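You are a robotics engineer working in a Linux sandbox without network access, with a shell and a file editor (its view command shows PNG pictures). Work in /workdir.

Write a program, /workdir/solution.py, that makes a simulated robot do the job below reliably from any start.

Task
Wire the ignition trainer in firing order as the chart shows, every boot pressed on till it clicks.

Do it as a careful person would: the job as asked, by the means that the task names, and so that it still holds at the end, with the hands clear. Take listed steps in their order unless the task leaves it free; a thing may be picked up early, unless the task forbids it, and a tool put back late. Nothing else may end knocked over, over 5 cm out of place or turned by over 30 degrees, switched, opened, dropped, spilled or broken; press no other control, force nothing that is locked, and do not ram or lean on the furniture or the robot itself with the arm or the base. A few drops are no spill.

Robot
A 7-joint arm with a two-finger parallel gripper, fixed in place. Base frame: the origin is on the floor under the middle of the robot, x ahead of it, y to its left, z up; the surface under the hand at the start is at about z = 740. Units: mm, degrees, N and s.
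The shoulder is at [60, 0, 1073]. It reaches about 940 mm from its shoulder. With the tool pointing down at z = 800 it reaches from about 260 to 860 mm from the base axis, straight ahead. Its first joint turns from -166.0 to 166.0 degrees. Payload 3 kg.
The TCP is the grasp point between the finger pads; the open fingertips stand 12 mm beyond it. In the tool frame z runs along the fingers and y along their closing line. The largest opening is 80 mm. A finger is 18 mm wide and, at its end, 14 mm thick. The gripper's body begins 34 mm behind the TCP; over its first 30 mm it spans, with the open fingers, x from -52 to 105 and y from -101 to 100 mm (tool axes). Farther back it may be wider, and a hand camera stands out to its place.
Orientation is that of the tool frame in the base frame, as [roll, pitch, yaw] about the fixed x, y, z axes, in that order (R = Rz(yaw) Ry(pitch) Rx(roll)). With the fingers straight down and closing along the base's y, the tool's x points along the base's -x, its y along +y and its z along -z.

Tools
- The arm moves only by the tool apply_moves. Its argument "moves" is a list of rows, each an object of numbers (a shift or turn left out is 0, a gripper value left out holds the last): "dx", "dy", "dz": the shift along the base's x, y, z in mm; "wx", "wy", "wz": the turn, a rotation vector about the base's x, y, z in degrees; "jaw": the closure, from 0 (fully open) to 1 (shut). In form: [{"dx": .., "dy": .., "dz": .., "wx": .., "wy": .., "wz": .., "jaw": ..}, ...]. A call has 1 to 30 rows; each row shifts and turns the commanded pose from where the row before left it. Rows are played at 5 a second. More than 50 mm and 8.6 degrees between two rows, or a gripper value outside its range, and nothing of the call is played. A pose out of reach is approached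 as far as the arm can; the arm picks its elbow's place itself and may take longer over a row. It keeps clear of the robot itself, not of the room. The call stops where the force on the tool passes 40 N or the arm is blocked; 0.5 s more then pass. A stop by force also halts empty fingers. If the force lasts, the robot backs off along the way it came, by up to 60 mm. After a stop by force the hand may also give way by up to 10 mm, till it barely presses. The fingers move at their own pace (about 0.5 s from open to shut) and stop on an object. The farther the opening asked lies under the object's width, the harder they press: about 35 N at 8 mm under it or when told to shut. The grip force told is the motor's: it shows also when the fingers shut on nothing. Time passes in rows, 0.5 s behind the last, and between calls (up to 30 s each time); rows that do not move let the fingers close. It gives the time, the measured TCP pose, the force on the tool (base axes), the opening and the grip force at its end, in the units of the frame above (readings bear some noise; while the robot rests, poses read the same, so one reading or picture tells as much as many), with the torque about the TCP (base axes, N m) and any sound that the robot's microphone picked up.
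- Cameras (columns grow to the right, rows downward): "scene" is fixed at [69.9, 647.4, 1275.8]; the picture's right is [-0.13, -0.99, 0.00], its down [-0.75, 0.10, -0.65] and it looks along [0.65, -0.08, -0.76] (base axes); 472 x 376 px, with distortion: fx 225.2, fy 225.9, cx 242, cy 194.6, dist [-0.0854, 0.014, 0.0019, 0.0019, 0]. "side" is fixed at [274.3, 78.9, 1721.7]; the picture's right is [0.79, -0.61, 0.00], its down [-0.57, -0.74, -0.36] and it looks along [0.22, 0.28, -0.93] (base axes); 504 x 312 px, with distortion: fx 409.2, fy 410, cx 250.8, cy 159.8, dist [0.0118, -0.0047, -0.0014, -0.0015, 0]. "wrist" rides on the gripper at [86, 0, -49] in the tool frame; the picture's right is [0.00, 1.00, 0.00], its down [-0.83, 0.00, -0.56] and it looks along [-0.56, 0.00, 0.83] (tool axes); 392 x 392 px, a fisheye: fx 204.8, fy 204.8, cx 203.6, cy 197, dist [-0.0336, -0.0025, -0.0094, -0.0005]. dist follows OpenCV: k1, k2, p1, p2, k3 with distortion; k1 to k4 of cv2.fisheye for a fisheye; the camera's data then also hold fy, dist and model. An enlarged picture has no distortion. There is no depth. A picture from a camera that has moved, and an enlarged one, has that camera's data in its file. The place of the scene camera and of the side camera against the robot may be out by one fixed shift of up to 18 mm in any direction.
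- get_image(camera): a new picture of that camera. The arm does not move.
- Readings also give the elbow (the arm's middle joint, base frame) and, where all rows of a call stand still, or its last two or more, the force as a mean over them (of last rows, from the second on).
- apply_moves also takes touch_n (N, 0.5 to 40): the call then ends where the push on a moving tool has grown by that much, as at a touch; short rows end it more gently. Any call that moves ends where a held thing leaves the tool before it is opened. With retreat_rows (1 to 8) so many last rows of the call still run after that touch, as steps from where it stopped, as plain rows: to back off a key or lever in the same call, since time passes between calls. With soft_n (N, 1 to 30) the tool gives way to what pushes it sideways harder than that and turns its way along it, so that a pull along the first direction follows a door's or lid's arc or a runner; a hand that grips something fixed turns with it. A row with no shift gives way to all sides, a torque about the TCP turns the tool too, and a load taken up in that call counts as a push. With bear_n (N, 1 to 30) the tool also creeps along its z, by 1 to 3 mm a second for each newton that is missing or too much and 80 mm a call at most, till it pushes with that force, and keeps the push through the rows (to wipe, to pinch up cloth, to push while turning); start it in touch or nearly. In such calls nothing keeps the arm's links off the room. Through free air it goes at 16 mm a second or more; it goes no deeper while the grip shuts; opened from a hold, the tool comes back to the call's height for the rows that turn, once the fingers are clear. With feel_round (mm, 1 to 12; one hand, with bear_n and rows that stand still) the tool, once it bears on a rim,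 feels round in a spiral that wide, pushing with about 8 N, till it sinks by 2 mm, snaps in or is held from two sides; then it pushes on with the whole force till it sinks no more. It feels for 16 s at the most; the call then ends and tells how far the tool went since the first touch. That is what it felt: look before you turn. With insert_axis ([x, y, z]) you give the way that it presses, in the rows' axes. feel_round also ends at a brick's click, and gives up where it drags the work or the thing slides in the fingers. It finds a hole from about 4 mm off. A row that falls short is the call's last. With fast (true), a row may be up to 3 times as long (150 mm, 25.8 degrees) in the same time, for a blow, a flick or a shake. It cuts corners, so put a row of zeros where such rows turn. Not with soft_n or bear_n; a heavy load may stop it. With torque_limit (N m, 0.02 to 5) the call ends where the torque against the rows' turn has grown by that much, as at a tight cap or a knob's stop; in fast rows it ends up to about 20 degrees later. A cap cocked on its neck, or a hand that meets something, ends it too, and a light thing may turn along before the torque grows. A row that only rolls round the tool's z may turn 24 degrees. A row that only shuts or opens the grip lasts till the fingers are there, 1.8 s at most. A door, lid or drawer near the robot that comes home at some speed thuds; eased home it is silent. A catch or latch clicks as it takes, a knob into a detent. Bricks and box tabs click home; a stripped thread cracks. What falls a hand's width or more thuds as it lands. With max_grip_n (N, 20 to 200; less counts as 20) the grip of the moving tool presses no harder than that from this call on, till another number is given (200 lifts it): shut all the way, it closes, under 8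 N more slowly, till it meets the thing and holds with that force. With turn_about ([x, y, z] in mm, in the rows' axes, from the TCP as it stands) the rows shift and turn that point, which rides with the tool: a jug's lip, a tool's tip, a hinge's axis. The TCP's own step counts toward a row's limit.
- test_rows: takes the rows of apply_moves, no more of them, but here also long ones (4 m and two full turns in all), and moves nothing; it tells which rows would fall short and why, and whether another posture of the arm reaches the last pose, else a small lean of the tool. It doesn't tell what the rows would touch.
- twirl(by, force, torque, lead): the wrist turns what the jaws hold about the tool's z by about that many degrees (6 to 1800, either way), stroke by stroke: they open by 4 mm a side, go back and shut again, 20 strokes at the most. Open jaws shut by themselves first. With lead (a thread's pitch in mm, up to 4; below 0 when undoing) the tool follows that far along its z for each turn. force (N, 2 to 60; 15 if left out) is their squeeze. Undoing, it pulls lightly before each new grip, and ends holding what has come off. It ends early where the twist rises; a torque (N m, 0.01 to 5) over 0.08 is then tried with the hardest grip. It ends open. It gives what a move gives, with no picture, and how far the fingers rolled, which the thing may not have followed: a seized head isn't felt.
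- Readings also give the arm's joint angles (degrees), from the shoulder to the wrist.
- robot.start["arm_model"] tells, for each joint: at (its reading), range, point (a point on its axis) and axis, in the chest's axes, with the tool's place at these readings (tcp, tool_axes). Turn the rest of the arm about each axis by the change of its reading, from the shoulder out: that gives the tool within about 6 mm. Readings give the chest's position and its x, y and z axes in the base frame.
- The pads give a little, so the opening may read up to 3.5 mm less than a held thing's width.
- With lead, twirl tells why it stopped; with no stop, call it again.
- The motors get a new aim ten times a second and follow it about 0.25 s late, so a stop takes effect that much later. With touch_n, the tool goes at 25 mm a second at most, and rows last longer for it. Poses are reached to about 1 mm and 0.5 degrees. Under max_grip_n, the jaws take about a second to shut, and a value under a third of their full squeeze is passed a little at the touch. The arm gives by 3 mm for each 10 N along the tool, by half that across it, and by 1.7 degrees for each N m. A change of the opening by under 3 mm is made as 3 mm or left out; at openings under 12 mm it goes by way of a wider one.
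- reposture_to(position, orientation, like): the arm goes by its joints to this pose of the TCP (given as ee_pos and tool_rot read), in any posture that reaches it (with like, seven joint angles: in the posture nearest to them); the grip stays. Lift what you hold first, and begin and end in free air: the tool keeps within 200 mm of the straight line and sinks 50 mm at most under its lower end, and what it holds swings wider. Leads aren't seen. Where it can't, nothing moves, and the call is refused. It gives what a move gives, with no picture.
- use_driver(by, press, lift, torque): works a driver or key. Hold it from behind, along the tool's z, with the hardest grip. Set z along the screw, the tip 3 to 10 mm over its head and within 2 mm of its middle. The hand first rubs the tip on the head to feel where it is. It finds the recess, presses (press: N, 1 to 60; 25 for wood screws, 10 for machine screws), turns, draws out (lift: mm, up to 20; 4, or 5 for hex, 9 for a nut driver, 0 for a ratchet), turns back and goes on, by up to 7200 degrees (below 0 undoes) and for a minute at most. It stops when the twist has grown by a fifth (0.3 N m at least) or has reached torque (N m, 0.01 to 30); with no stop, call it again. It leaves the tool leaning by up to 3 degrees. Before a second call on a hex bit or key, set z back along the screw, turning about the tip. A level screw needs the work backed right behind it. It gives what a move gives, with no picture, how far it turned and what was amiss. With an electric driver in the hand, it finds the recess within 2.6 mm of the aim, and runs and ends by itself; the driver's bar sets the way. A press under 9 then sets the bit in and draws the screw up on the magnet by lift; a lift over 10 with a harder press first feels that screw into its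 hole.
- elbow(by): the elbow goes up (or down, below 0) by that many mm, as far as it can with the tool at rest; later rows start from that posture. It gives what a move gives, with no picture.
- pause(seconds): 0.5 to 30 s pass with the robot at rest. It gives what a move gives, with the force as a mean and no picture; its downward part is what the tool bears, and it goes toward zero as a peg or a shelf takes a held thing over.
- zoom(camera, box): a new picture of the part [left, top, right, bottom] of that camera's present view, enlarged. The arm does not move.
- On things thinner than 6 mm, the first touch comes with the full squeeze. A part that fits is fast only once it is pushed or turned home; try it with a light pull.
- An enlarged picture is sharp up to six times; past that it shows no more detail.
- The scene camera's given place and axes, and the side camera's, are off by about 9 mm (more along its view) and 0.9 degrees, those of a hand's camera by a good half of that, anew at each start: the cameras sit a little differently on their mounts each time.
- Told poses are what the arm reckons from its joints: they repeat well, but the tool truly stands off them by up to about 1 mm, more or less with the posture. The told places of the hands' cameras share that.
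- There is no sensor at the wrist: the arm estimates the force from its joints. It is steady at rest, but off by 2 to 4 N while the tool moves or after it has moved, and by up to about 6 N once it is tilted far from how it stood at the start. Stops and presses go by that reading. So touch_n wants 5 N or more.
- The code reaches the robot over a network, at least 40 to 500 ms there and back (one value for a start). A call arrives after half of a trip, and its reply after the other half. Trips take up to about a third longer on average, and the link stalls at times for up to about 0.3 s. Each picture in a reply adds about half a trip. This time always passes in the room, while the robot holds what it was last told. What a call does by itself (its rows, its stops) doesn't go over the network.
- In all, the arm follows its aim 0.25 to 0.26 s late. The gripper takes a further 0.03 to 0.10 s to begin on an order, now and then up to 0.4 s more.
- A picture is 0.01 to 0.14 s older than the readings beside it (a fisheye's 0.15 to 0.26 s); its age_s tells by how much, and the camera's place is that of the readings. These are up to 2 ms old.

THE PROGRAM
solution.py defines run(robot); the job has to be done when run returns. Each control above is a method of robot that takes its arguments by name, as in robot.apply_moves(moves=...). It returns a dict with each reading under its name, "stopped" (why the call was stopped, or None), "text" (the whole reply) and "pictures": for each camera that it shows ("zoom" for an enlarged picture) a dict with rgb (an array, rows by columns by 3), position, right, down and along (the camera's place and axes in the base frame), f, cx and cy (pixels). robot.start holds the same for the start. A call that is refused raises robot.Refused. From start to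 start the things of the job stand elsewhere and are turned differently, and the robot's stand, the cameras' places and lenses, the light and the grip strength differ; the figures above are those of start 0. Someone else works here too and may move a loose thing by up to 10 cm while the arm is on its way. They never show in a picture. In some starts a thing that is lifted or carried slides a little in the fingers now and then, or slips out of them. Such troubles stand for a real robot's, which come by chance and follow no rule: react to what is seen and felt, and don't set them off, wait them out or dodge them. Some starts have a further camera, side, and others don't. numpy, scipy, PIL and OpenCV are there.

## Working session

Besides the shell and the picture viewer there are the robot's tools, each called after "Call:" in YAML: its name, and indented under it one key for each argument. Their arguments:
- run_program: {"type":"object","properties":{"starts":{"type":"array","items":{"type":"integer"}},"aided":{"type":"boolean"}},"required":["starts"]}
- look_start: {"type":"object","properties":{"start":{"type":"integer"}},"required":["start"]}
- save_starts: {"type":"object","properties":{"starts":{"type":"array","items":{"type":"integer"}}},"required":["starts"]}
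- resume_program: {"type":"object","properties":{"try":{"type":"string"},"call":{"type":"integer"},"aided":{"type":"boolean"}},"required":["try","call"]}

Start 0 reads:
t: 0.0
ee_pos: [354.3, 433.4, 1080.6]
tool_rot: [180.0, 0.0, 180.0]
ft_force: [0.0, 0.0, 0.0]
wrist_torque: [0.0, 0.0, 0.0]
grip_width: 80.1
grasp_force: 0.1
joint angles: [55.3, -4.4, 0.5, 122.2, 0.1, 62.2, 55.8]
elbow: [93.0, 48.0, 1393.9]
chest position: [-0.0, 0.2, 1073.2]
chest axes: [[1.0, 0.0, 0.0], [0.0, 1.0, 0.0], [0.0, 0.0, 1.0]]
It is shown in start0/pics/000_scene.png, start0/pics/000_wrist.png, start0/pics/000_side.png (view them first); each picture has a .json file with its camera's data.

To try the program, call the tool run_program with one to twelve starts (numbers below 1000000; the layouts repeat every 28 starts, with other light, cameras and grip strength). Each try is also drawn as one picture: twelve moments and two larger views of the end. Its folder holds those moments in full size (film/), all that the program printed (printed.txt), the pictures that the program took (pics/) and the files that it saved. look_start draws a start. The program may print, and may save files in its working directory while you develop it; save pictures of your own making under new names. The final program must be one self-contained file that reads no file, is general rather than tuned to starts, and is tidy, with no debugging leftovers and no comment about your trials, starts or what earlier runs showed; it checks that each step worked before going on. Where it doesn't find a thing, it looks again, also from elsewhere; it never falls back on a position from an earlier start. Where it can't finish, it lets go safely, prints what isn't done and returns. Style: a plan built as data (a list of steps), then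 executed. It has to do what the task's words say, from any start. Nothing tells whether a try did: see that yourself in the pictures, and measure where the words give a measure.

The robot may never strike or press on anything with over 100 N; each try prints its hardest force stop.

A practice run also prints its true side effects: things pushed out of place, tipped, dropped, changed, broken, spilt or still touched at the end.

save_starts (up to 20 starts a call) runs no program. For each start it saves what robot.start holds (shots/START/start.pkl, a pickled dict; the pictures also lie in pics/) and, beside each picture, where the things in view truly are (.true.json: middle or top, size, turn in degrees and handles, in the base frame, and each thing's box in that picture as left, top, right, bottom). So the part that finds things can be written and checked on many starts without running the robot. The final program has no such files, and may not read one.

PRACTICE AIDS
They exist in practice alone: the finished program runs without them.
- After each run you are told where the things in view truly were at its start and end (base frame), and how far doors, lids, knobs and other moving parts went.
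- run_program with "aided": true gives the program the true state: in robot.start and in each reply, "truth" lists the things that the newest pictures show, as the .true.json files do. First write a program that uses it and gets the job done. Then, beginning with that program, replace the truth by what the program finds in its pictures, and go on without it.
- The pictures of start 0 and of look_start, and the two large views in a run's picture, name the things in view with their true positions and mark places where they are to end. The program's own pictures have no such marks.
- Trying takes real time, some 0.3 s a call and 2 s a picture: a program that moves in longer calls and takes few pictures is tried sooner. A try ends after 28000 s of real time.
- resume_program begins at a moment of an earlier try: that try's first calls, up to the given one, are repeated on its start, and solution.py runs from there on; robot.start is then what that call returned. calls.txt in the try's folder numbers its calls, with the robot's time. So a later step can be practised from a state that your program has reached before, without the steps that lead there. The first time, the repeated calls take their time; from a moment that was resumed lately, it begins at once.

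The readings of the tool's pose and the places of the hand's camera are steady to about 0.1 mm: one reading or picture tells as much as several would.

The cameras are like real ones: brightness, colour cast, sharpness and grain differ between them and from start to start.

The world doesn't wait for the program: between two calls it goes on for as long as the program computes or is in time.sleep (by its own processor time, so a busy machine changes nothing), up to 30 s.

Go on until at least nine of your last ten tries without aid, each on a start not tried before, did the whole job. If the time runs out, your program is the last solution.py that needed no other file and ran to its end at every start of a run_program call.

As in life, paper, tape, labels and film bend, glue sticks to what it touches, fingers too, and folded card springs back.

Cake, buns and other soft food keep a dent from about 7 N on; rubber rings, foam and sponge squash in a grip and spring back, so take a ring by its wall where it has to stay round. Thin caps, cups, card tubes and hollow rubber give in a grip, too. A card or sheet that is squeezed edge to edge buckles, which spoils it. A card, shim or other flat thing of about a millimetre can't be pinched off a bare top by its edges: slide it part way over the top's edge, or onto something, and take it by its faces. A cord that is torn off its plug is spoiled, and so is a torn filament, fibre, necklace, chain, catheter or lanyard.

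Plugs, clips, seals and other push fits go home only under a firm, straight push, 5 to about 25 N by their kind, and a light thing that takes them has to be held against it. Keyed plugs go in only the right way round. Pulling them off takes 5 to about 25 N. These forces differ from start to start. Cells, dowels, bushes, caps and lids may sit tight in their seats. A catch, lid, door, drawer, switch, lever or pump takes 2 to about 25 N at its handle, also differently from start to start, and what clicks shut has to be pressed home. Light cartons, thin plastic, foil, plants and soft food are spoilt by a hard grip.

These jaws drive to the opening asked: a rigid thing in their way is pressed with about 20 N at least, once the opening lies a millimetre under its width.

```bash
cd /workdir; ls -laR . | head -50; cat start0/pics/*.json; nproc; python3 -c "import cv2, scipy, numpy; print(cv2.__version__, scipy.__version__, numpy.__version__)"; pip list 2>/dev/null
```

```text
.:
total 16
drwxr-xr-x  4 agent agent 4096 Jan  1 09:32 .
drwxr-xr-x 22 root  root  4096 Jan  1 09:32 ..
drwxr-xr-x  2 agent agent 4096 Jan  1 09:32 pics
drwxr-xr-x  3 agent agent 4096 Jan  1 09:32 start0

./pics:
total 8
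drwxr-xr-x 2 agent agent 4096 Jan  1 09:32 .
drwxr-xr-x 4 agent agent 4096 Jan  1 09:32 ..

./start0:
total 12
drwxr-xr-x 3 agent agent 4096 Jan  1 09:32 .
drwxr-xr-x 4 agent agent 4096 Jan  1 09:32 ..
drwxr-xr-x 2 agent agent 4096 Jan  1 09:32 pics

./start0/pics:
total 688
drwxr-xr-x 2 agent agent   4096 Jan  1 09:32 .
drwxr-xr-x 3 agent agent   4096 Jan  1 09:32 ..
-rw-r--r-- 1 agent agent    273 Jan  1  1970 000_scene.json
-rw-r--r-- 1 agent agent 236962 Jan  1  1970 000_scene.png
-rw-r--r-- 1 agent agent    273 Jan  1  1970 000_side.json
-rw-r--r-- 1 agent agent 229261 Jan  1  1970 000_side.png
-rw-r--r-- 1 agent agent    269 Jan  1  1970 000_wrist.json
-rw-r--r-- 1 agent agent 213998 Jan  1  1970 000_wrist.png
{"position": [69.9, 647.4, 1275.8], "right": [-0.1255, -0.9921, 0.0], "down": [-0.7516, 0.0951, -0.6528], "along": [0.6476, -0.0819, -0.7575], "f": 225.2, "cx": 242.0, "cy": 194.6, "fy": 225.9, "dist": [-0.0854, 0.014, 0.0019, 0.0019, 0], "model": "radial", "age_s": 0.099}{"position": [274.3, 78.9, 1721.7], "right": [0.7909, -0.612, 0.0], "down": [-0.572, -0.7392, -0.3555], "along": [0.2175, 0.2812, -0.9347], "f": 409.2, "cx": 250.8, "cy": 159.8, "fy": 410.0, "dist": [0.0118, -0.0047, -0.0014, -0.0015, 0], "model": "radial", "age_s": 0.096}{"position": [268.5, 433.9, 1130.2], "right": [-0.0008, 1.0, 0.0], "down": [0.8278, 0.0007, 0.5611], "along": [0.5611, 0.0005, -0.8278], "f": 204.8, "cx": 203.6, "cy": 197.0, "fy": 204.8, "dist": [-0.0336, -0.0025, -0.0094, -0.0005], "model": "fisheye", "age_s": 0.219}2
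4.12.0 1.16.1 2.3.5
```

View /workdir/start0/pics/000_scene.png

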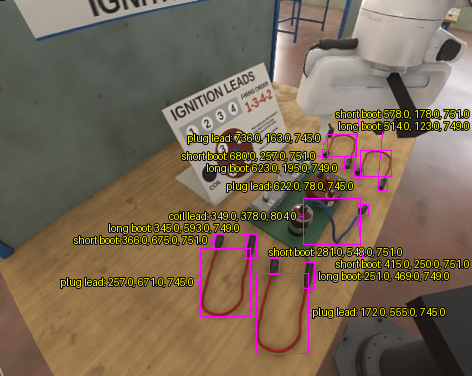

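View /workdir/start0/pics/000_wrist.png

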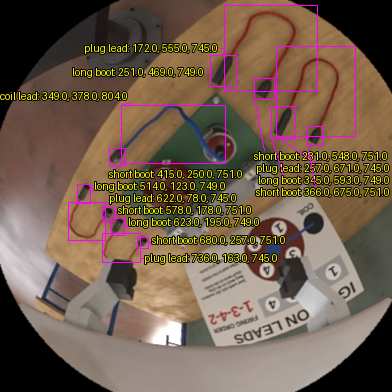

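View /workdir/start0/pics/000_side.png

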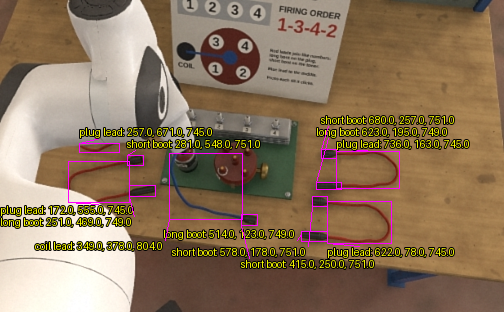

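Call:
save_starts:
  starts: [0,1,2,3,4,5,6,7,8,9,10,11,12,13]

```text
shots/0: start.pkl, pics/000_scene.true.json, pics/000_wrist.true.json, pics/000_side.true.json
shots/1: start.pkl, pics/000_scene.true.json, pics/000_wrist.true.json, pics/000_side.true.json
shots/2: start.pkl, pics/000_scene.true.json, pics/000_wrist.true.json, pics/000_side.true.json
shots/3: start.pkl, pics/000_scene.true.json, pics/000_wrist.true.json, pics/000_side.true.json
shots/4: start.pkl, pics/000_scene.true.json, pics/000_wrist.true.json, pics/000_side.true.json
shots/5: start.pkl, pics/000_scene.true.json, pics/000_wrist.true.json, pics/000_side.true.json
shots/6: start.pkl, pics/000_scene.true.json, pics/000_wrist.true.json, pics/000_side.true.json
shots/7: start.pkl, pics/000_scene.true.json, pics/000_wrist.true.json, pics/000_side.true.json
shots/8: start.pkl, pics/000_scene.true.json, pics/000_wrist.true.json, pics/000_side.true.json
shots/9: start.pkl, pics/000_scene.true.json, pics/000_wrist.true.json, pics/000_side.true.json
shots/10: start.pkl, pics/000_scene.true.json, pics/000_wrist.true.json, pics/000_side.true.json
shots/11: start.pkl, pics/000_scene.true.json, pics/000_wrist.true.json, pics/000_side.true.json
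shots/12: start.pkl, pics/000_scene.true.json, pics/000_wrist.true.json, pics/000_side.true.json
shots/13: start.pkl, pics/000_scene.true.json, pics/000_wrist.true.json, pics/000_side.true.json
```

Call:
look_start:
  start: 1

```text
t: 0.0
ee_pos: [139.3, 440.6, 1014.4]
tool_rot: [180.0, 0.0, -180.0]
ft_force: [0.0, 0.0, 0.0]
wrist_torque: [0.0, 0.0, 0.0]
grip_width: 80.1
grasp_force: 0.1
joint angles: [79.6, -12.9, 0.2, 142.0, 0.1, 51.0, 79.7]
elbow: [61.1, 9.8, 1399.1]
chest position: [-0.0, 0.2, 1072.9]
chest axes: [[1.0, 0.0004, 0.0], [-0.0004, 1.0, 0.0], [0.0, 0.0, 1.0]]
pictures: runs/002_start1/pics/000_scene.png, runs/002_start1/pics/000_wrist.png, runs/002_start1/pics/000_side.png
```

```bash
cd /workdir; ls shots/0 shots/0/pics; python3 -c "
import json,pickle
for s in (0,):
  print(json.dumps(json.load(open(f'shots/{s}/pics/000_scene.true.json'))))
  d=pickle.load(open(f'shots/{s}/start.pkl','rb'))
  for k,v in d.items():
    if k=='pictures':
      for c,p in v.items(): print(c,{a:(b if a!='rgb' else b.shape) for a,b in p.items()})
    else: print(k,v)
"
```

```text
shots/0:
pics
start.pkl

shots/0/pics:
000_scene.json
000_scene.png
000_scene.true.json
000_side.json
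000_side.png
000_side.true.json
000_wrist.json
000_wrist.png
000_wrist.true.json
{"time_s": 0.0, "things": [{"name": "plug lead", "centre": [172.0, 555.0, 745.0], "corners": [[266.0, 555.0, 751.0], [134.0, 611.0, 743.0], [111.0, 549.0, 743.0], [226.0, 481.0, 749.0]], "top_z": 751.0, "box": [256, 273, 308, 353]}, {"name": "long boot", "centre": [251.0, 469.0, 749.0], "size": [18.0, 18.0, 60.0], "yaw": 66.0, "tilt": 90, "foot_top_z": [740.0, 758.0], "box": [303, 262, 314, 288]}, {"name": "short boot", "centre": [281.0, 548.0, 751.0], "size": [22.0, 22.0, 36.0], "yaw": -151.0, "tilt": 90, "foot_top_z": [740.0, 762.0], "box": [269, 258, 279, 274]}, {"name": "plug lead", "centre": [622.0, 78.0, 745.0], "corners": [[678.0, 69.0, 743.0], [589.0, 167.0, 751.0], [534.0, 104.0, 749.0], [644.0, 16.0, 743.0]], "top_z": 751.0, "box": [360, 150, 391, 176]}, {"name": "long boot", "centre": [514.0, 123.0, 749.0], "size": [18.0, 18.0, 60.0], "yaw": -157.0, "tilt": 90, "foot_top_z": [740.0, 758.0], "box": [378, 176, 387, 190]}, {"name": "short boot", "centre": [578.0, 178.0, 751.0], "size": [22.0, 22.0, 36.0], "yaw": 53.0, "tilt": 90, "foot_top_z": [740.0, 762.0], "box": [354, 167, 363, 176]}, {"name": "plug lead", "centre": [257.0, 671.0, 745.0], "corners": [[351.0, 681.0, 751.0], [214.0, 721.0, 743.0], [198.0, 658.0, 743.0], [319.0, 603.0, 749.0]], "top_z": 751.0, "box": [200, 248, 250, 316]}, {"name": "long boot", "centre": [345.0, 593.0, 749.0], "size": [18.0, 18.0, 60.0], "yaw": 72.0, "tilt": 90, "foot_top_z": [740.0, 758.0], "box": [246, 234, 256, 258]}, {"name": "short boot", "centre": [366.0, 675.0, 751.0], "size": [22.0, 22.0, 36.0], "yaw": -145.0, "tilt": 90, "foot_top_z": [740.0, 762.0], "box": [214, 234, 225, 249]}, {"name": "plug lead", "centre": [736.0, 163.0, 745.0], "corners":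 [[793.0, 161.0, 743.0], [693.0, 248.0, 751.0], [646.0, 178.0, 749.0], [766.0, 104.0, 743.0]], "top_z": 751.0, "box": [327, 134, 356, 156]}, {"name": "long boot", "centre": [623.0, 195.0, 749.0], "size": [18.0, 18.0, 60.0], "yaw": -150.0, "tilt": 90, "foot_top_z": [740.0, 758.0], "box": [344, 156, 353, 169]}, {"name": "short boot", "centre": [680.0, 257.0, 751.0], "size": [22.0, 22.0, 36.0], "yaw": 60.0, "tilt": 90, "foot_top_z": [740.0, 762.0], "box": [322, 149, 331, 159]}, {"name": "coil lead", "centre": [349.0, 378.0, 804.0], "corners": [[383.0, 461.0, 854.0], [333.0, 423.0, 871.0], [405.0, 263.0, 751.0], [405.0, 263.0, 751.0]], "top_z": 888.0, "box": [303, 198, 360, 244]}, {"name": "short boot", "centre": [415.0, 250.0, 751.0], "size": [22.0, 22.0, 36.0], "yaw": -144.0, "tilt": 90, "foot_top_z": [740.0, 762.0], "box": [357, 204, 368, 215]}]}
stopped None
text t: 0.0
ee_pos: [354.3, 433.4, 1080.6]
tool_rot: [180.0, 0.0, 180.0]
ft_force: [0.0, 0.0, 0.0]
wrist_torque: [0.0, 0.0, 0.0]
grip_width: 80.1
grasp_force: 0.1
joint angles: [55.3, -4.4, 0.5, 122.2, 0.1, 62.2, 55.8]
elbow: [93.0, 48.0, 1393.9]
chest position: [-0.0, 0.2, 1073.2]
chest axes: [[1.0, 0.0, 0.0], [0.0, 1.0, 0.0], [0.0, 0.0, 1.0]]
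t 0.0
ee_pos [354.3, 433.4, 1080.6]
tool_rot [180.0, 0.0, 180.0]
ft_force [0.0, 0.0, 0.0]
wrist_torque [0.0, 0.0, 0.0]
grip_width 80.1
grasp_force 0.1
joint angles [55.3, -4.4, 0.5, 122.2, 0.1, 62.2, 55.8]
elbow [93.0, 48.0, 1393.9]
chest position [-0.0, 0.2, 1073.2]
chest axes [[1.0, 0.0, 0.0], [0.0, 1.0, 0.0], [0.0, 0.0, 1.0]]
scene {'position': array([  69.9,  647.4, 1275.8]), 'right': array([-0.1255, -0.9921,  0.    ]), 'down': array([-0.7516,  0.0951, -0.6528]), 'along': array([ 0.6476, -0.0819, -0.7575]), 'f': 225.2, 'cx': 242.0, 'cy': 194.6, 'fy': 225.9, 'dist': array([-0.0854,  0.014 ,  0.0019,  0.0019,  0.    ]), 'model': 'radial', 'age_s': 0.099, 'rgb': (376, 472, 3)}
wrist {'position': array([ 268.5,  433.9, 1130.2]), 'right': array([-8.e-04,  1.e+00,  0.e+00]), 'down': array([8.278e-01, 7.000e-04, 5.611e-01]), 'along': array([ 5.611e-01,  5.000e-04, -8.278e-01]), 'f': 204.8, 'cx': 203.6, 'cy': 197.0, 'fy': 204.8, 'dist': array([-0.0336, -0.0025, -0.0094, -0.0005]), 'model': 'fisheye', 'age_s': 0.219, 'rgb': (392, 392, 3)}
side {'position': array([ 274.3,   78.9, 1721.7]), 'right': array([ 0.7909, -0.612 ,  0.    ]), 'down': array([-0.572 , -0.7392, -0.3555]), 'along': array([ 0.2175,  0.2812, -0.9347]), 'f': 409.2, 'cx': 250.8, 'cy': 159.8, 'fy': 410.0, 'dist': array([ 0.0118, -0.0047, -0.0014, -0.0015,  0.    ]), 'model': 'radial', 'age_s': 0.096, 'rgb': (312, 504, 3)}
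arm_model {'at': [55.35, -4.37, 0.46, 122.25, 0.06, 62.16, 55.78], 'range': [[-164.0, 164.0], [-99.0, 99.0], [-164.0, 164.0], [6.0, 174.0], [-164.0, 164.0], [-33.0, 179.0], [-209.0, 119.0]], 'point': [[60.0, 0.0, 0.0], [60.0, 0.0, 0.0], [46.3, -19.8, 315.1], [92.6, 48.3, 321.4], [305.1, 360.9, 214.7], [305.1, 360.9, 214.7], [354.5, 433.6, 107.6]], 'axis': [[0.0, 0.0, 1.0], [-0.8226, 0.5686, 0.0], [-0.0433, -0.0626, 0.9971], [-0.8271, 0.5621, -0.0006], [0.4971, 0.7309, -0.4677], [-0.8268, 0.5625, 0.0003], [-0.0007, -0.0004, -1.0]], 'slides': [False, False, False, False, False, False, False], 'tcp': [354.4, 433.5, 7.6], 'tool_axes': [[-1.0, 0.0001, 0.0007], [0.0001, 1.0, -0.0004], [-0.0007, -0.0004, -1.0]]}
```

Call:
save_starts:
  starts: [14,15,16,17,18,19,20,21,22,23,24,25,26,27]

```text
shots/14: start.pkl, pics/000_scene.true.json, pics/000_wrist.true.json, pics/000_side.true.json
shots/15: start.pkl, pics/000_scene.true.json, pics/000_wrist.true.json, pics/000_side.true.json
shots/16: start.pkl, pics/000_scene.true.json, pics/000_wrist.true.json, pics/000_side.true.json
shots/17: start.pkl, pics/000_scene.true.json, pics/000_wrist.true.json, pics/000_side.true.json
shots/18: start.pkl, pics/000_scene.true.json, pics/000_wrist.true.json, pics/000_side.true.json
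shots/19: start.pkl, pics/000_scene.true.json, pics/000_wrist.true.json, pics/000_side.true.json
shots/20: start.pkl, pics/000_scene.true.json, pics/000_wrist.true.json, pics/000_side.true.json
shots/21: start.pkl, pics/000_scene.true.json, pics/000_wrist.true.json, pics/000_side.true.json
shots/22: start.pkl, pics/000_scene.true.json, pics/000_wrist.true.json, pics/000_side.true.json
shots/23: start.pkl, pics/000_scene.true.json, pics/000_wrist.true.json, pics/000_side.true.json
shots/24: start.pkl, pics/000_scene.true.json, pics/000_wrist.true.json, pics/000_side.true.json
shots/25: start.pkl, pics/000_scene.true.json, pics/000_wrist.true.json, pics/000_side.true.json
shots/26: start.pkl, pics/000_scene.true.json, pics/000_wrist.true.json, pics/000_side.true.json
shots/27: start.pkl, pics/000_scene.true.json, pics/000_wrist.true.json, pics/000_side.true.json
```

```bash
cd /workdir; mkdir -p dev view; cat > dev/mont.py <<'E'
import pickle, numpy as np, cv2, sys
def load(s): return pickle.load(open(f'/workdir/shots/{s}/start.pkl','rb'))
def mont(ims,cols,w,h,labels=None):
    rows=(len(ims)+cols-1)//cols
    out=np.zeros((rows*h,cols*w,3),np.uint8)
    for i,im in enumerate(ims):
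        k=min(w/im.shape[1],h/im.shape[0])
        r=cv2.resize(im,None,fx=k,fy=k,interpolation=cv2.INTER_AREA if k<1 else cv2.INTER_CUBIC)[:h,:w]
        r=np.ascontiguousarray(r)
        if labels is not None: cv2.putText(r,str(labels[i]),(3,14),cv2.FONT_HERSHEY_SIMPLEX,0.5,(255,255,0),1)
        out[(i//cols)*h:(i//cols)*h+r.shape[0],(i%cols)*w:(i%cols)*w+r.shape[1]]=r
    return out
def save(p,im): cv2.imwrite(p,im[:,:,::-1])
if __name__=='__main__':
    for cam in ('scene','side','wrist'):
        for k in range(0,28,12):
            ss=[s for s in range(k,min(28,k+12))]
            save(f'/workdir/view/m_{cam}_{k}.png',mont([load(s)['pictures'][cam]['rgb'] for s in ss],4,480,380,ss))
    for s in range(28):
        d=load(s); print(s,d['ee_pos'],d['tool_rot'],d['joint angles'],[ (c,p['rgb'].shape[:2],np.round(p['position']).tolist(),p['f']) for c,p in d['pictures'].items()])
E
python3 dev/mont.py
```

```text
0 [354.3, 433.4, 1080.6] [180.0, 0.0, 180.0] [55.3, -4.4, 0.5, 122.2, 0.1, 62.2, 55.8] [('scene', (376, 472), [70.0, 647.0, 1276.0], 225.2), ('wrist', (392, 392), [268.0, 434.0, 1130.0], 204.8), ('side', (312, 504), [274.0, 79.0, 1722.0], 409.2)]
1 [139.3, 440.6, 1014.4] [180.0, 0.0, -180.0] [79.6, -12.9, 0.2, 142.0, 0.1, 51.0, 79.7] [('scene', (376, 472), [398.0, 639.0, 1270.0], 221.5), ('wrist', (392, 392), [53.0, 441.0, 1064.0], 204.8), ('side', (312, 504), [238.0, 210.0, 1788.0], 411.8)]
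2 [259.9, 429.7, 1018.9] [180.0, 0.0, 180.0] [64.7, -8.9, 0.3, 137.0, 0.0, 51.8, 65.0] [('scene', (376, 472), [402.0, 644.0, 1269.0], 210.6), ('wrist', (392, 392), [174.0, 429.0, 1068.0], 204.8), ('side', (312, 504), [384.0, 174.0, 1788.0], 300.9)]
3 [375.5, 30.5, 1078.2] [-180.0, 0.0, 180.0] [15.3, -43.8, -8.8, 156.2, -6.6, 67.4, 11.4] [('scene', (376, 472), [63.0, 490.0, 1433.0], 220.4), ('wrist', (392, 392), [289.0, 30.0, 1128.0], 204.8), ('side', (312, 504), [314.0, 155.0, 1779.0], 383.1)]
4 [333.2, 415.6, 1115.7] [-179.9, 0.0, -180.0] [55.6, -10.4, 1.0, 123.6, 0.2, 66.8, 56.5] [('scene', (376, 472), [398.0, -476.0, 1440.0], 217.1), ('wrist', (392, 392), [247.0, 416.0, 1165.0], 204.8), ('side', (312, 504), [453.0, 496.0, 1800.0], 372.3)]
5 [127.4, 446.7, 1065.1] [180.0, 0.0, -180.0] [77.0, -16.1, 4.2, 137.1, 1.4, 59.0, 80.3] [('scene', (376, 472), [395.0, 635.0, 1273.0], 216.0), ('wrist', (392, 392), [41.0, 447.0, 1115.0], 204.8), ('side', (312, 504), [164.0, 251.0, 1800.0], 404.8)]
6 [60.7, 540.2, 1085.3] [-180.0, 0.0, 180.0] [84.9, -1.9, 5.0, 118.6, 0.2, 63.3, 89.8] [('scene', (376, 472), [394.0, 646.0, 1429.0], 191.4), ('wrist', (392, 392), [-25.0, 540.0, 1135.0], 204.8), ('side', (312, 504), [164.0, 128.0, 1758.0], 421.9)]
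7 [455.8, 166.6, 1048.3] [180.0, 0.0, 180.0] [21.4, -18.9, 1.3, 142.4, 0.5, 56.5, 22.4] [('scene', (376, 472), [225.0, -476.0, 1440.0], 272.5), ('wrist', (392, 392), [369.0, 166.0, 1098.0], 204.8), ('side', (312, 504), [494.0, 410.0, 1796.0], 389.2)]
8 [399.5, 274.7, 1023.9] [-180.0, 0.0, -180.0] [38.6, -15.6, 0.4, 143.2, 0.1, 52.5, 38.9] [('scene', (376, 472), [416.0, -478.0, 1444.0], 215.3), ('wrist', (392, 392), [314.0, 275.0, 1074.0], 204.8), ('side', (312, 504), [782.0, 340.0, 1749.0], 377.6)]
9 [374.9, -46.0, 1083.0] [179.9, 0.1, -180.0] [2.4, -43.9, -9.6, 155.5, -7.1, 68.0, -1.8] [('scene', (376, 472), [226.0, -476.0, 1280.0], 242.7), ('wrist', (392, 392), [289.0, -46.0, 1132.0], 204.8), ('side', (312, 504), [255.0, 147.0, 1776.0], 421.9)]
10 [430.1, 224.0, 1087.5] [-180.0, -0.1, 180.0] [30.1, -20.6, 1.0, 138.0, 0.4, 62.7, 30.9] [('scene', (376, 472), [228.0, -625.0, 1443.0], 258.0), ('wrist', (392, 392), [344.0, 224.0, 1137.0], 204.8), ('side', (312, 504), [432.0, 264.0, 1776.0], 278.0)]
11 [119.5, 496.7, 1047.1] [180.0, 0.0, -180.0] [76.2, -6.6, 6.8, 129.9, 0.9, 56.6, 82.5] [('scene', (376, 472), [396.0, 638.0, 1431.0], 223.7), ('wrist', (392, 392), [34.0, 496.0, 1097.0], 204.8), ('side', (312, 504), [334.0, 364.0, 1803.0], 287.6)]
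12 [411.6, 279.7, 1104.2] [-179.9, -0.1, 180.0] [37.6, -18.3, 0.8, 133.3, 0.3, 65.1, 38.3] [('scene', (376, 472), [232.0, -478.0, 1442.0], 268.4), ('wrist', (392, 392), [326.0, 280.0, 1154.0], 204.8), ('side', (312, 504), [675.0, 370.0, 2168.0], 421.9)]
13 [352.0, 187.9, 1117.4] [-179.9, -0.1, -179.9] [29.6, -38.2, 2.7, 147.2, 1.7, 71.0, 31.1] [('scene', (376, 472), [69.0, 639.0, 1278.0], 214.5), ('wrist', (392, 392), [266.0, 188.0, 1167.0], 204.8), ('side', (312, 504), [555.0, -4.0, 1720.0], 256.9)]
14 [220.7, 508.8, 1100.0] [-180.0, 0.1, 180.0] [71.6, -3.6, 0.9, 118.5, 0.0, 65.1, 72.5] [('scene', (376, 472), [224.0, -473.0, 1445.0], 238.3), ('wrist', (392, 392), [134.0, 509.0, 1149.0], 204.8), ('side', (312, 504), [216.0, 142.0, 1744.0], 421.9)]
15 [481.8, -110.1, 1118.2] [180.0, 0.0, -179.9] [-12.3, -21.4, -2.1, 134.1, -0.8, 67.3, -14.0] [('scene', (376, 472), [72.0, 497.0, 1277.0], 195.4), ('wrist', (392, 392), [396.0, -110.0, 1168.0], 204.8), ('side', (312, 504), [346.0, 144.0, 1777.0], 403.7)]
16 [12.1, 421.0, 1077.3] [-180.0, 0.0, -180.0] [58.6, -26.7, 34.8, 140.1, 16.7, 63.4, 82.8] [('scene', (376, 472), [394.0, 638.0, 1432.0], 251.2), ('wrist', (392, 392), [-74.0, 421.0, 1127.0], 204.8), ('side', (312, 504), [61.0, 296.0, 1726.0], 357.4)]
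17 [359.2, 428.9, 1019.2] [-179.9, 0.0, -179.7] [54.8, -0.8, 0.3, 127.6, -0.1, 53.2, 54.9] [('scene', (376, 472), [219.0, -473.0, 1444.0], 236.9), ('wrist', (392, 392), [273.0, 429.0, 1069.0], 204.8), ('side', (312, 504), [288.0, 218.0, 1795.0], 390.5)]
18 [478.9, 215.4, 1096.1] [-180.0, 0.0, -180.0] [26.2, -14.2, 0.9, 130.6, 0.2, 63.7, 27.0] [('scene', (376, 472), [66.0, 642.0, 1434.0], 257.8), ('wrist', (392, 392), [393.0, 215.0, 1146.0], 204.8), ('side', (312, 504), [790.0, 337.0, 1718.0], 298.4)]
19 [147.0, 369.4, 1058.1] [180.0, 0.0, -180.0] [76.2, -29.0, 0.5, 149.6, 0.3, 59.4, 76.5] [('scene', (376, 472), [394.0, 640.0, 1431.0], 223.9), ('wrist', (392, 392), [61.0, 369.0, 1108.0], 204.8), ('side', (312, 504), [255.0, 96.0, 1780.0], 421.9)]
20 [396.4, 74.7, 1035.6] [-180.0, 0.1, 180.0] [15.6, -34.7, -3.1, 157.2, -2.1, 57.4, 14.2] [('scene', (376, 472), [224.0, 634.0, 1273.0], 191.4), ('wrist', (392, 392), [311.0, 74.0, 1085.0], 204.8), ('side', (312, 504), [125.0, 490.0, 1783.0], 237.7)]
21 [331.0, 355.0, 1089.6] [180.0, 0.0, -180.0] [53.4, -18.3, -0.7, 135.5, -0.2, 62.7, 52.9] [('scene', (376, 472), [395.0, 631.0, 1276.0], 199.8), ('wrist', (392, 392), [245.0, 355.0, 1139.0], 204.8), ('side', (312, 504), [435.0, 172.0, 1796.0], 421.9)]
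22 [188.9, 336.1, 1099.9] [180.0, 0.0, -180.0] [68.6, -35.1, 0.4, 147.8, 0.3, 67.3, 68.8] [('scene', (376, 472), [224.0, 638.0, 1431.0], 240.8), ('wrist', (392, 392), [103.0, 336.0, 1150.0], 204.8), ('side', (312, 504), [392.0, 435.0, 1788.0], 286.0)]
23 [395.7, 109.2, 1107.8] [180.0, 0.1, -179.9] [17.0, -36.8, 0.9, 147.8, 0.5, 68.9, 17.5] [('scene', (376, 472), [68.0, 642.0, 1435.0], 238.4), ('wrist', (392, 392), [310.0, 109.0, 1157.0], 204.8), ('side', (312, 504), [295.0, 237.0, 1775.0], 421.9)]
24 [412.3, 272.3, 1072.5] [-180.0, 0.0, -180.0] [36.6, -17.6, 1.0, 137.5, 0.4, 60.1, 37.4] [('scene', (376, 472), [225.0, -478.0, 1438.0], 278.6), ('wrist', (392, 392), [326.0, 272.0, 1122.0], 204.8), ('side', (312, 504), [451.0, 651.0, 1762.0], 312.5)]
25 [228.5, 315.8, 1021.4] [180.0, 0.0, -179.9] [61.0, -30.5, 0.9, 156.4, 0.5, 54.1, 61.4] [('scene', (376, 472), [213.0, 637.0, 1432.0], 202.9), ('wrist', (392, 392), [142.0, 316.0, 1071.0], 204.8), ('side', (312, 504), [334.0, 212.0, 1764.0], 355.5)]
26 [238.2, 361.5, 1036.5] [-180.0, 0.0, -179.9] [62.5, -22.9, 1.2, 147.9, 0.6, 55.0, 63.2] [('scene', (376, 472), [403.0, 640.0, 1430.0], 273.0), ('wrist', (392, 392), [153.0, 362.0, 1086.0], 204.8), ('side', (312, 504), [526.0, 81.0, 1761.0], 250.4)]
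27 [223.9, 482.6, 1039.0] [180.0, 0.0, -180.0] [69.9, -4.4, 1.3, 128.7, 0.1, 55.7, 71.1] [('scene', (376, 472), [402.0, 640.0, 1430.0], 270.5), ('wrist', (392, 392), [138.0, 482.0, 1089.0], 204.8), ('side', (312, 504), [348.0, 109.0, 1781.0], 377.1)]
```

View /workdir/view/m_side_0.png

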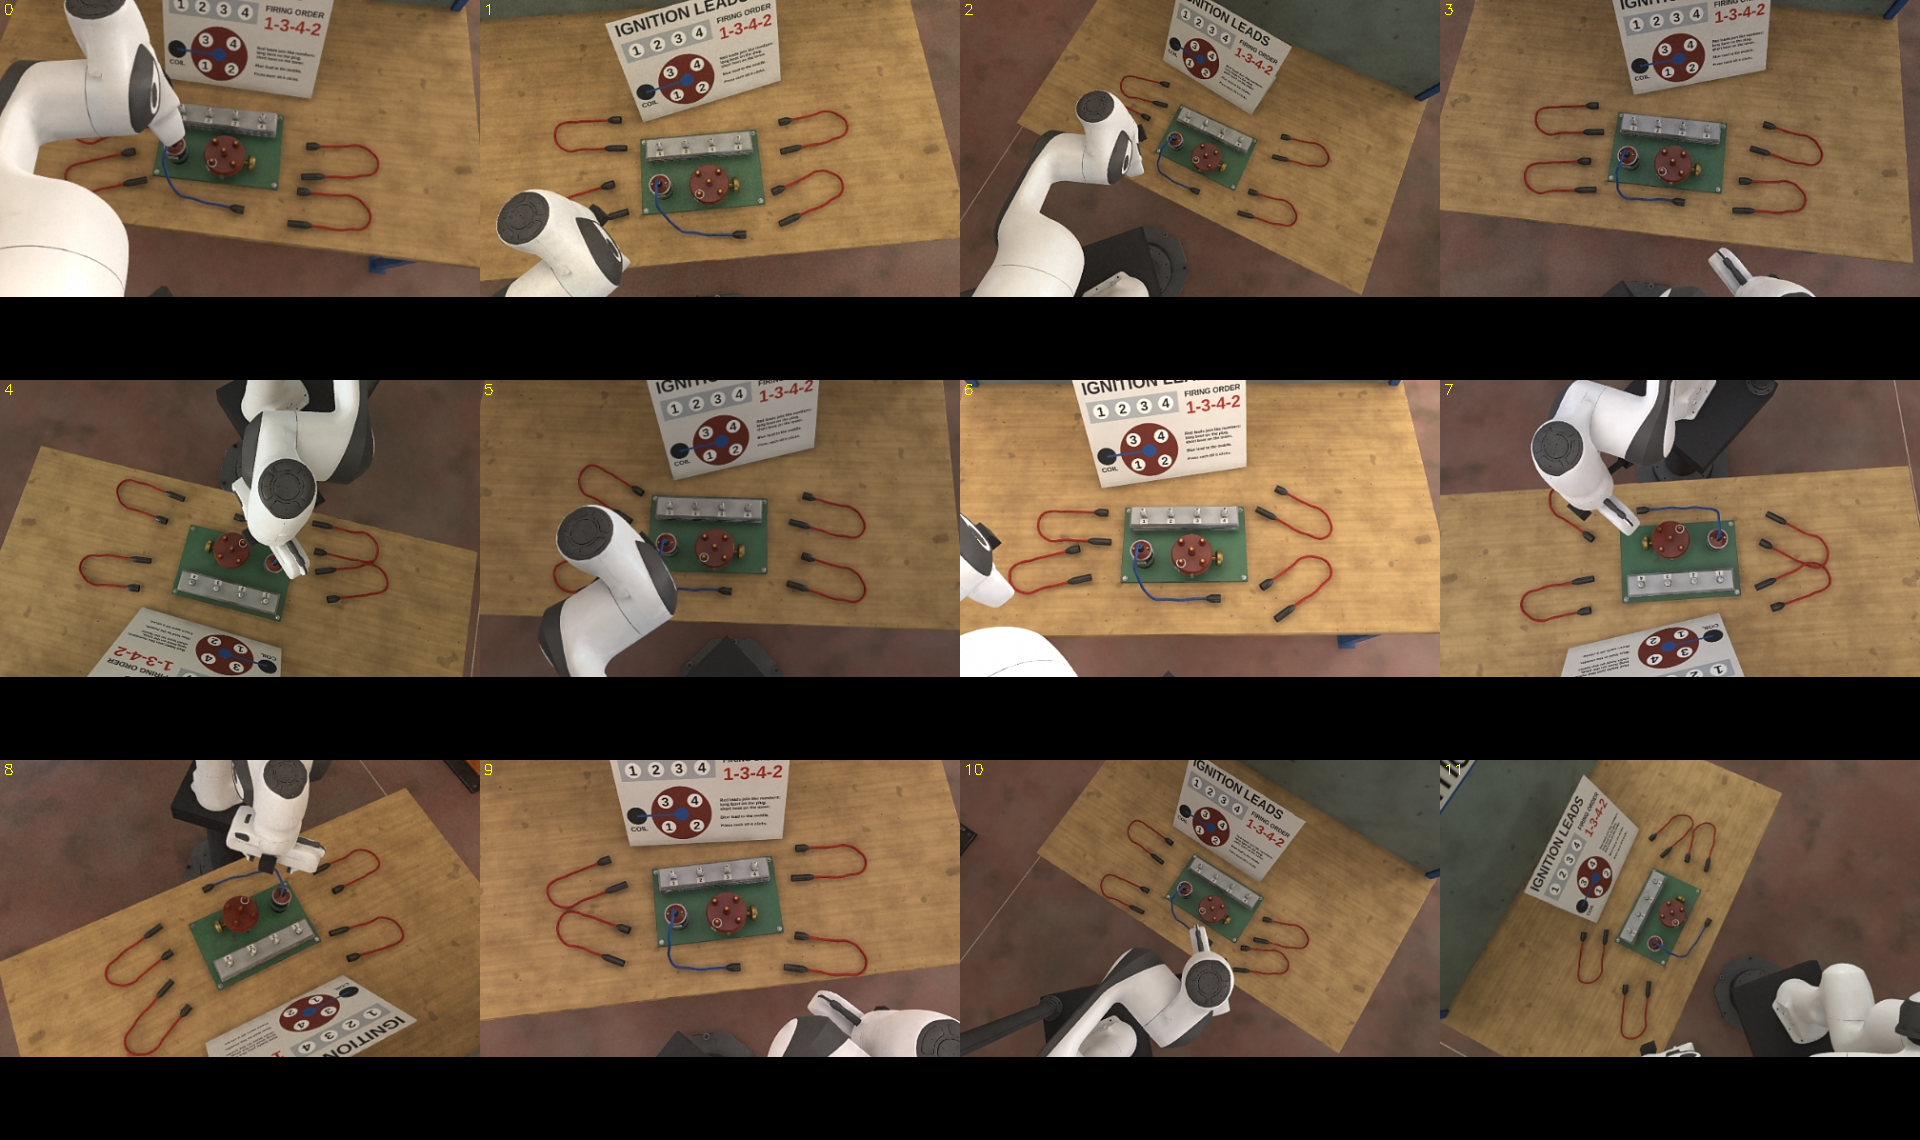

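View /workdir/view/m_scene_0.png

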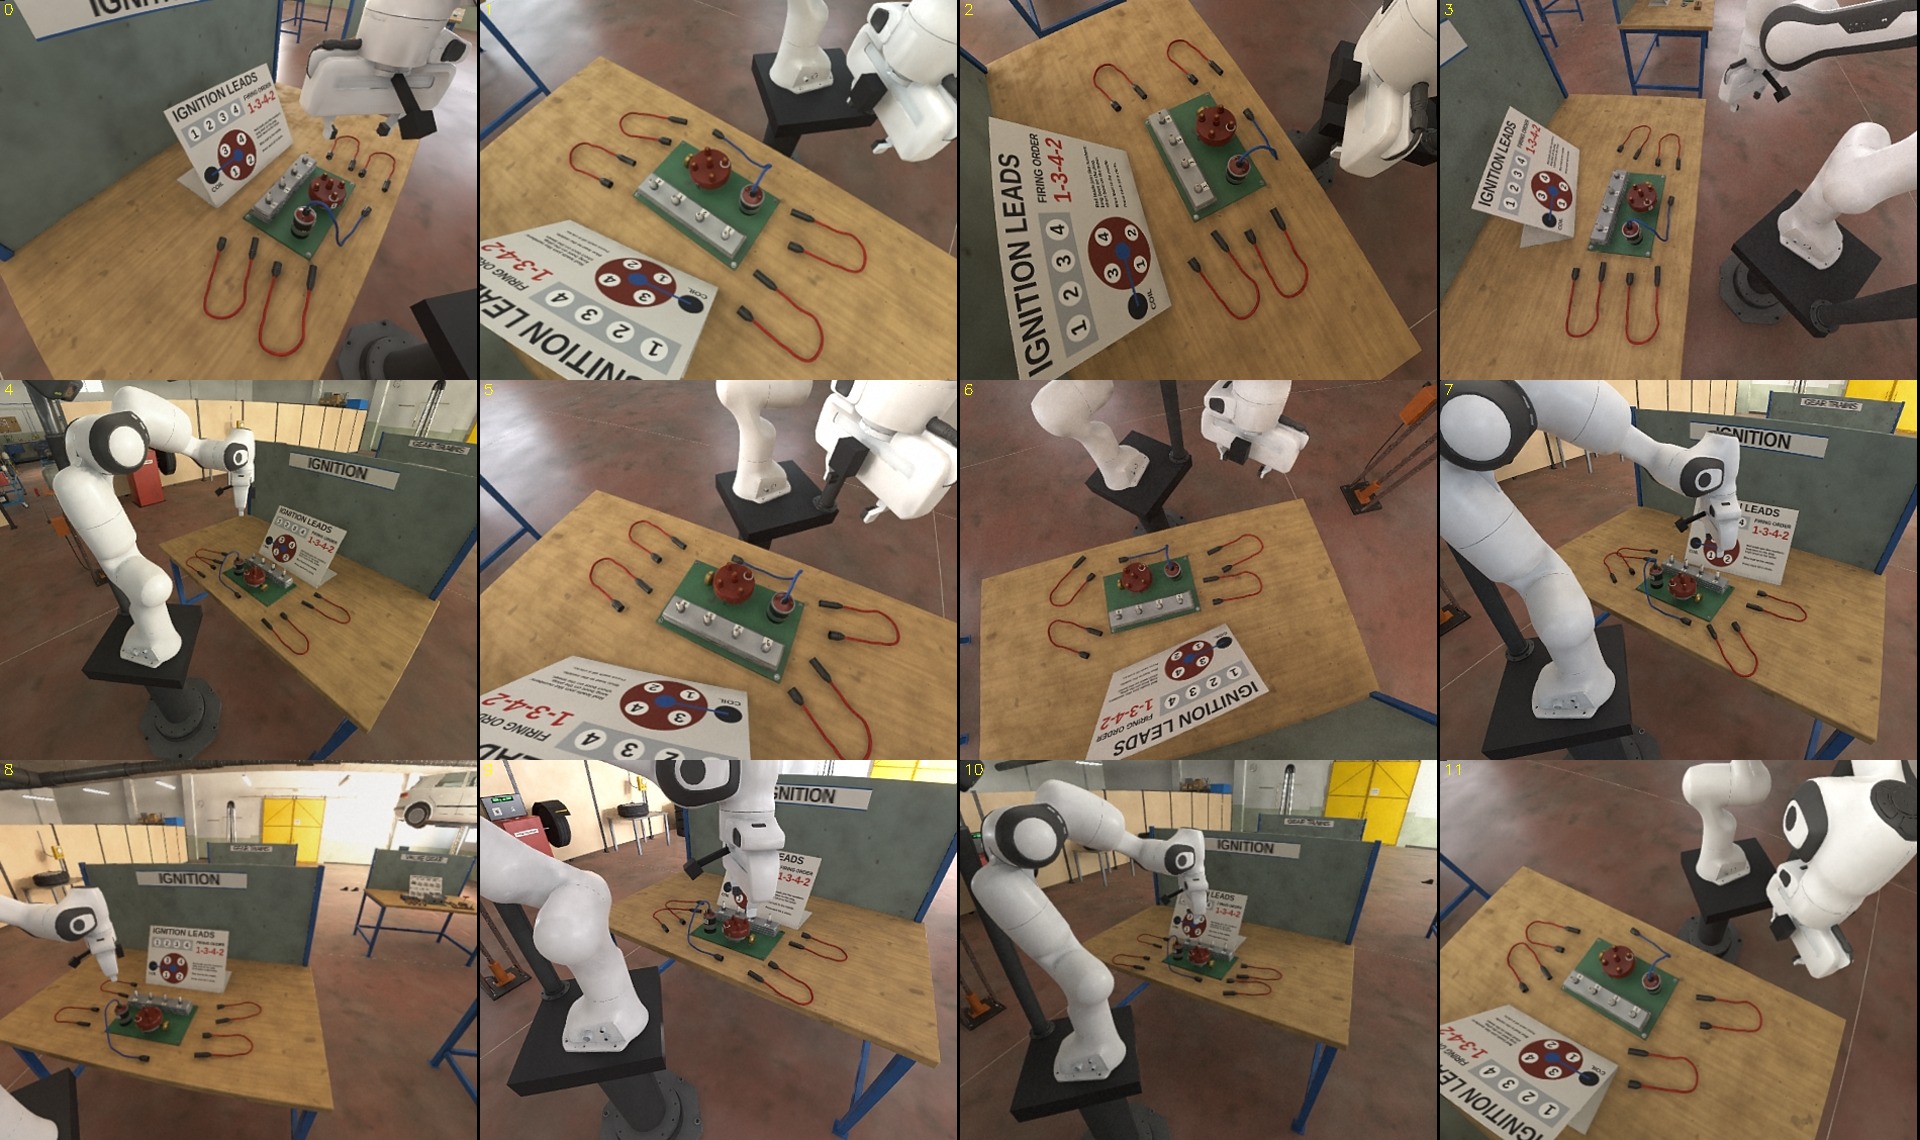

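```bash
cd /workdir; cat > dev/m2.py <<'E'
from mont import *
ss=list(range(12,28))
save('/workdir/view/m_side_b.png',mont([load(s)['pictures']['side']['rgb'] for s in ss],4,480,300,ss))
import json
for s in range(28):
    T={}
    for c in ('scene','side','wrist'):
        for t in json.load(open(f'/workdir/shots/{s}/pics/000_{c}.true.json'))['things']:
            T[(t['name'],tuple(t['centre']))]=t
    print(s, sorted(set(k[0] for k in T)) if s<2 else '', [ (k[0][0],int(k[1][0]),int(k[1][1]),int(k[1][2])) for k in T if 'boot' in k[0]], [t['corners'][0] for k,t in T.items() if k[0]=='coil lead'])
E
cd dev; python3 m2.py
```

```text
0 ['coil lead', 'long boot', 'plug lead', 'short boot'] [('l', 251, 469, 749), ('s', 281, 548, 751), ('l', 514, 123, 749), ('s', 578, 178, 751), ('l', 345, 593, 749), ('s', 366, 675, 751), ('l', 623, 195, 749), ('s', 680, 257, 751), ('s', 415, 250, 751)] [[383.0, 461.0, 854.0]]
1 ['coil lead', 'long boot', 'plug lead', 'short boot'] [('l', 182, 510, 749), ('s', 222, 584, 751), ('l', 467, 150, 749), ('s', 511, 222, 751), ('l', 312, 642, 749), ('s', 370, 703, 751), ('l', 625, 265, 749), ('s', 681, 328, 751), ('s', 351, 228, 751)] [[312.0, 461.0, 854.0]]
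2  [('l', 246, 539, 749), ('s', 302, 602, 751), ('l', 536, 132, 749), ('s', 591, 196, 751), ('l', 371, 634, 749), ('s', 413, 707, 751), ('l', 733, 282, 749), ('s', 783, 349, 751), ('s', 391, 272, 751)] [[383.0, 461.0, 854.0]]
3  [('l', 233, 475, 749), ('s', 277, 546, 751), ('l', 545, 149, 749), ('s', 605, 209, 751), ('l', 350, 603, 749), ('s', 396, 674, 751), ('l', 698, 249, 749), ('s', 772, 290, 751), ('s', 418, 283, 751)] [[383.0, 461.0, 854.0]]
4  [('l', 114, 433, 749), ('s', 166, 500, 751), ('l', 456, 123, 749), ('s', 527, 167, 751), ('l', 182, 554, 749), ('s', 209, 634, 751), ('l', 639, 244, 749), ('s', 696, 306, 751), ('s', 319, 286, 751)] [[312.0, 461.0, 854.0]]
5  [('l', 56, 522, 749), ('s', 90, 599, 751), ('l', 388, 180, 749), ('s', 464, 215, 751), ('l', 169, 653, 749), ('s', 249, 682, 751), ('l', 515, 297, 749), ('s', 590, 334, 751), ('s', 236, 307, 751)] [[206.0, 496.0, 854.0]]
6  [('l', 156, 538, 749), ('s', 194, 613, 751), ('l', 463, 105, 749), ('s', 487, 186, 751), ('l', 260, 582, 749), ('s', 318, 643, 751), ('l', 635, 317, 749), ('s', 718, 332, 751), ('s', 362, 258, 751)] [[312.0, 461.0, 854.0]]
7  [('l', 141, 475, 749), ('s', 220, 502, 751), ('l', 451, 104, 749), ('s', 536, 105, 751), ('l', 306, 569, 751), ('s', 332, 634, 751), ('l', 636, 181, 749), ('s', 694, 242, 751), ('s', 376, 172, 751)] [[312.0, 390.0, 854.0]]
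8  [('l', 223, 407, 749), ('s', 273, 474, 751), ('l', 582, -4, 749), ('s', 634, 62, 751), ('l', 402, 509, 749), ('s', 464, 565, 751), ('l', 723, 94, 749), ('s', 760, 170, 751), ('s', 401, 99, 751)] [[383.0, 319.0, 854.0]]
9  [('l', 199, 455, 749), ('s', 276, 489, 751), ('l', 472, 75, 749), ('s', 548, 112, 751), ('l', 347, 578, 749), ('s', 382, 654, 751), ('l', 679, 203, 749), ('s', 747, 254, 751), ('s', 374, 202, 751)] [[383.0, 390.0, 854.0]]
10  [('l', 216, 468, 749), ('s', 261, 540, 751), ('l', 564, 158, 749), ('s', 598, 235, 751), ('l', 333, 653, 749), ('s', 392, 713, 751), ('l', 664, 250, 749), ('s', 706, 323, 751), ('s', 462, 289, 751)] [[418.0, 496.0, 854.0]]
11  [('l', 271, 506, 749), ('s', 298, 586, 751), ('l', 654, 131, 749), ('s', 707, 196, 751), ('l', 509, 601, 749), ('s', 538, 680, 751), ('l', 759, 269, 749), ('s', 838, 300, 751), ('s', 431, 213, 751)] [[418.0, 426.0, 854.0]]
12  [('l', 268, 417, 749), ('s', 322, 482, 751), ('l', 610, 77, 749), ('s', 694, 84, 751), ('l', 443, 547, 749), ('s', 496, 613, 751), ('l', 724, 201, 749), ('s', 772, 271, 751), ('s', 458, 194, 751)] [[454.0, 390.0, 854.0]]
13  [('l', 302, 490, 749), ('s', 319, 573, 751), ('l', 590, 120, 749), ('s', 669, 149, 751), ('l', 401, 580, 749), ('s', 481, 608, 751), ('l', 749, 246, 749), ('s', 816, 297, 751), ('s', 431, 260, 751)] [[418.0, 426.0, 854.0]]
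14  [('l', 195, 478, 749), ('s', 268, 520, 751), ('l', 464, 139, 749), ('s', 548, 147, 751), ('l', 387, 619, 749), ('s', 435, 689, 751), ('l', 635, 234, 749), ('s', 667, 313, 751), ('s', 405, 203, 751)] [[348.0, 426.0, 854.0]]
15  [('l', 259, 342, 749), ('s', 281, 423, 751), ('l', 634, 27, 749), ('s', 665, 106, 751), ('l', 385, 514, 749), ('s', 425, 588, 751), ('l', 745, 151, 749), ('s', 812, 203, 751), ('s', 446, 133, 751)] [[418.0, 355.0, 854.0]]
16  [('l', 164, 538, 749), ('s', 273, 536, 751), ('l', 515, 200, 749), ('s', 580, 255, 751), ('l', 337, 640, 750), ('s', 338, 668, 751), ('l', 664, 329, 749), ('s', 738, 370, 751), ('s', 340, 282, 751)] [[312.0, 461.0, 854.0]]
17  [('l', 223, 458, 749), ('s', 281, 519, 751), ('l', 630, 113, 749), ('s', 651, 195, 751), ('l', 453, 627, 749), ('s', 516, 683, 751), ('l', 718, 245, 749), ('s', 775, 308, 751), ('s', 441, 255, 751)] [[418.0, 426.0, 854.0]]
18  [('l', 244, 397, 749), ('s', 256, 480, 751), ('l', 587, 123, 749), ('s', 665, 155, 751), ('l', 334, 499, 749), ('s', 399, 552, 751), ('l', 694, 228, 749), ('s', 747, 294, 751), ('s', 422, 159, 751)] [[383.0, 390.0, 854.0]]
19  [('l', 286, 416, 749), ('s', 362, 452, 751), ('l', 633, 58, 749), ('s', 685, 124, 751), ('l', 458, 541, 749), ('s', 482, 622, 751), ('l', 741, 131, 749), ('s', 800, 190, 751), ('s', 455, 169, 751)] [[418.0, 355.0, 854.0]]
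20  [('l', 148, 343, 749), ('s', 219, 388, 751), ('l', 482, 5, 749), ('s', 550, 55, 751), ('l', 288, 503, 749), ('s', 354, 555, 751), ('l', 601, 84, 749), ('s', 624, 165, 751), ('s', 403, 129, 751)] [[348.0, 355.0, 854.0]]
21  [('l', 352, 334, 749), ('s', 378, 414, 751), ('l', 708, 71, 749), ('s', 735, 151, 751), ('l', 465, 519, 749), ('s', 537, 563, 751), ('l', 829, 179, 750), ('s', 891, 183, 751), ('s', 520, 127, 751)] [[489.0, 355.0, 854.0]]
22  [('l', 136, 386, 749), ('s', 165, 466, 751), ('l', 442, 55, 749), ('s', 498, 118, 751), ('l', 305, 552, 749), ('s', 322, 634, 751), ('l', 612, 199, 749), ('s', 662, 267, 751), ('s', 362, 163, 751)] [[312.0, 390.0, 854.0]]
23  [('l', 251, 475, 749), ('s', 273, 556, 751), ('l', 540, 105, 749), ('s', 595, 169, 751), ('l', 466, 664, 749), ('s', 490, 744, 751), ('l', 684, 283, 749), ('s', 765, 307, 751), ('s', 390, 276, 751)] [[383.0, 461.0, 854.0]]
24  [('l', 216, 457, 749), ('s', 227, 541, 751), ('l', 569, 187, 749), ('s', 643, 227, 751), ('l', 315, 606, 749), ('s', 395, 633, 751), ('l', 707, 328, 749), ('s', 770, 384, 751), ('s', 407, 268, 751)] [[383.0, 461.0, 854.0]]
25  [('l', 231, 460, 749), ('s', 271, 534, 751), ('l', 596, 153, 749), ('s', 675, 182, 751), ('l', 315, 593, 749), ('s', 360, 664, 751), ('l', 679, 275, 749), ('s', 737, 336, 751), ('s', 368, 268, 751)] [[383.0, 461.0, 854.0]]
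26  [('l', 242, 383, 749), ('s', 300, 445, 751), ('l', 552, 111, 749), ('s', 621, 159, 751), ('l', 362, 568, 749), ('s', 440, 599, 751), ('l', 748, 243, 749), ('s', 813, 297, 751), ('s', 412, 226, 751)] [[418.0, 426.0, 854.0]]
27  [('l', 230, 516, 749), ('s', 250, 598, 751), ('l', 519, 110, 749), ('s', 577, 171, 751), ('l', 417, 614, 749), ('s', 426, 698, 751), ('l', 637, 258, 749), ('s', 720, 275, 751), ('s', 383, 200, 751)] [[348.0, 426.0, 854.0]]
```

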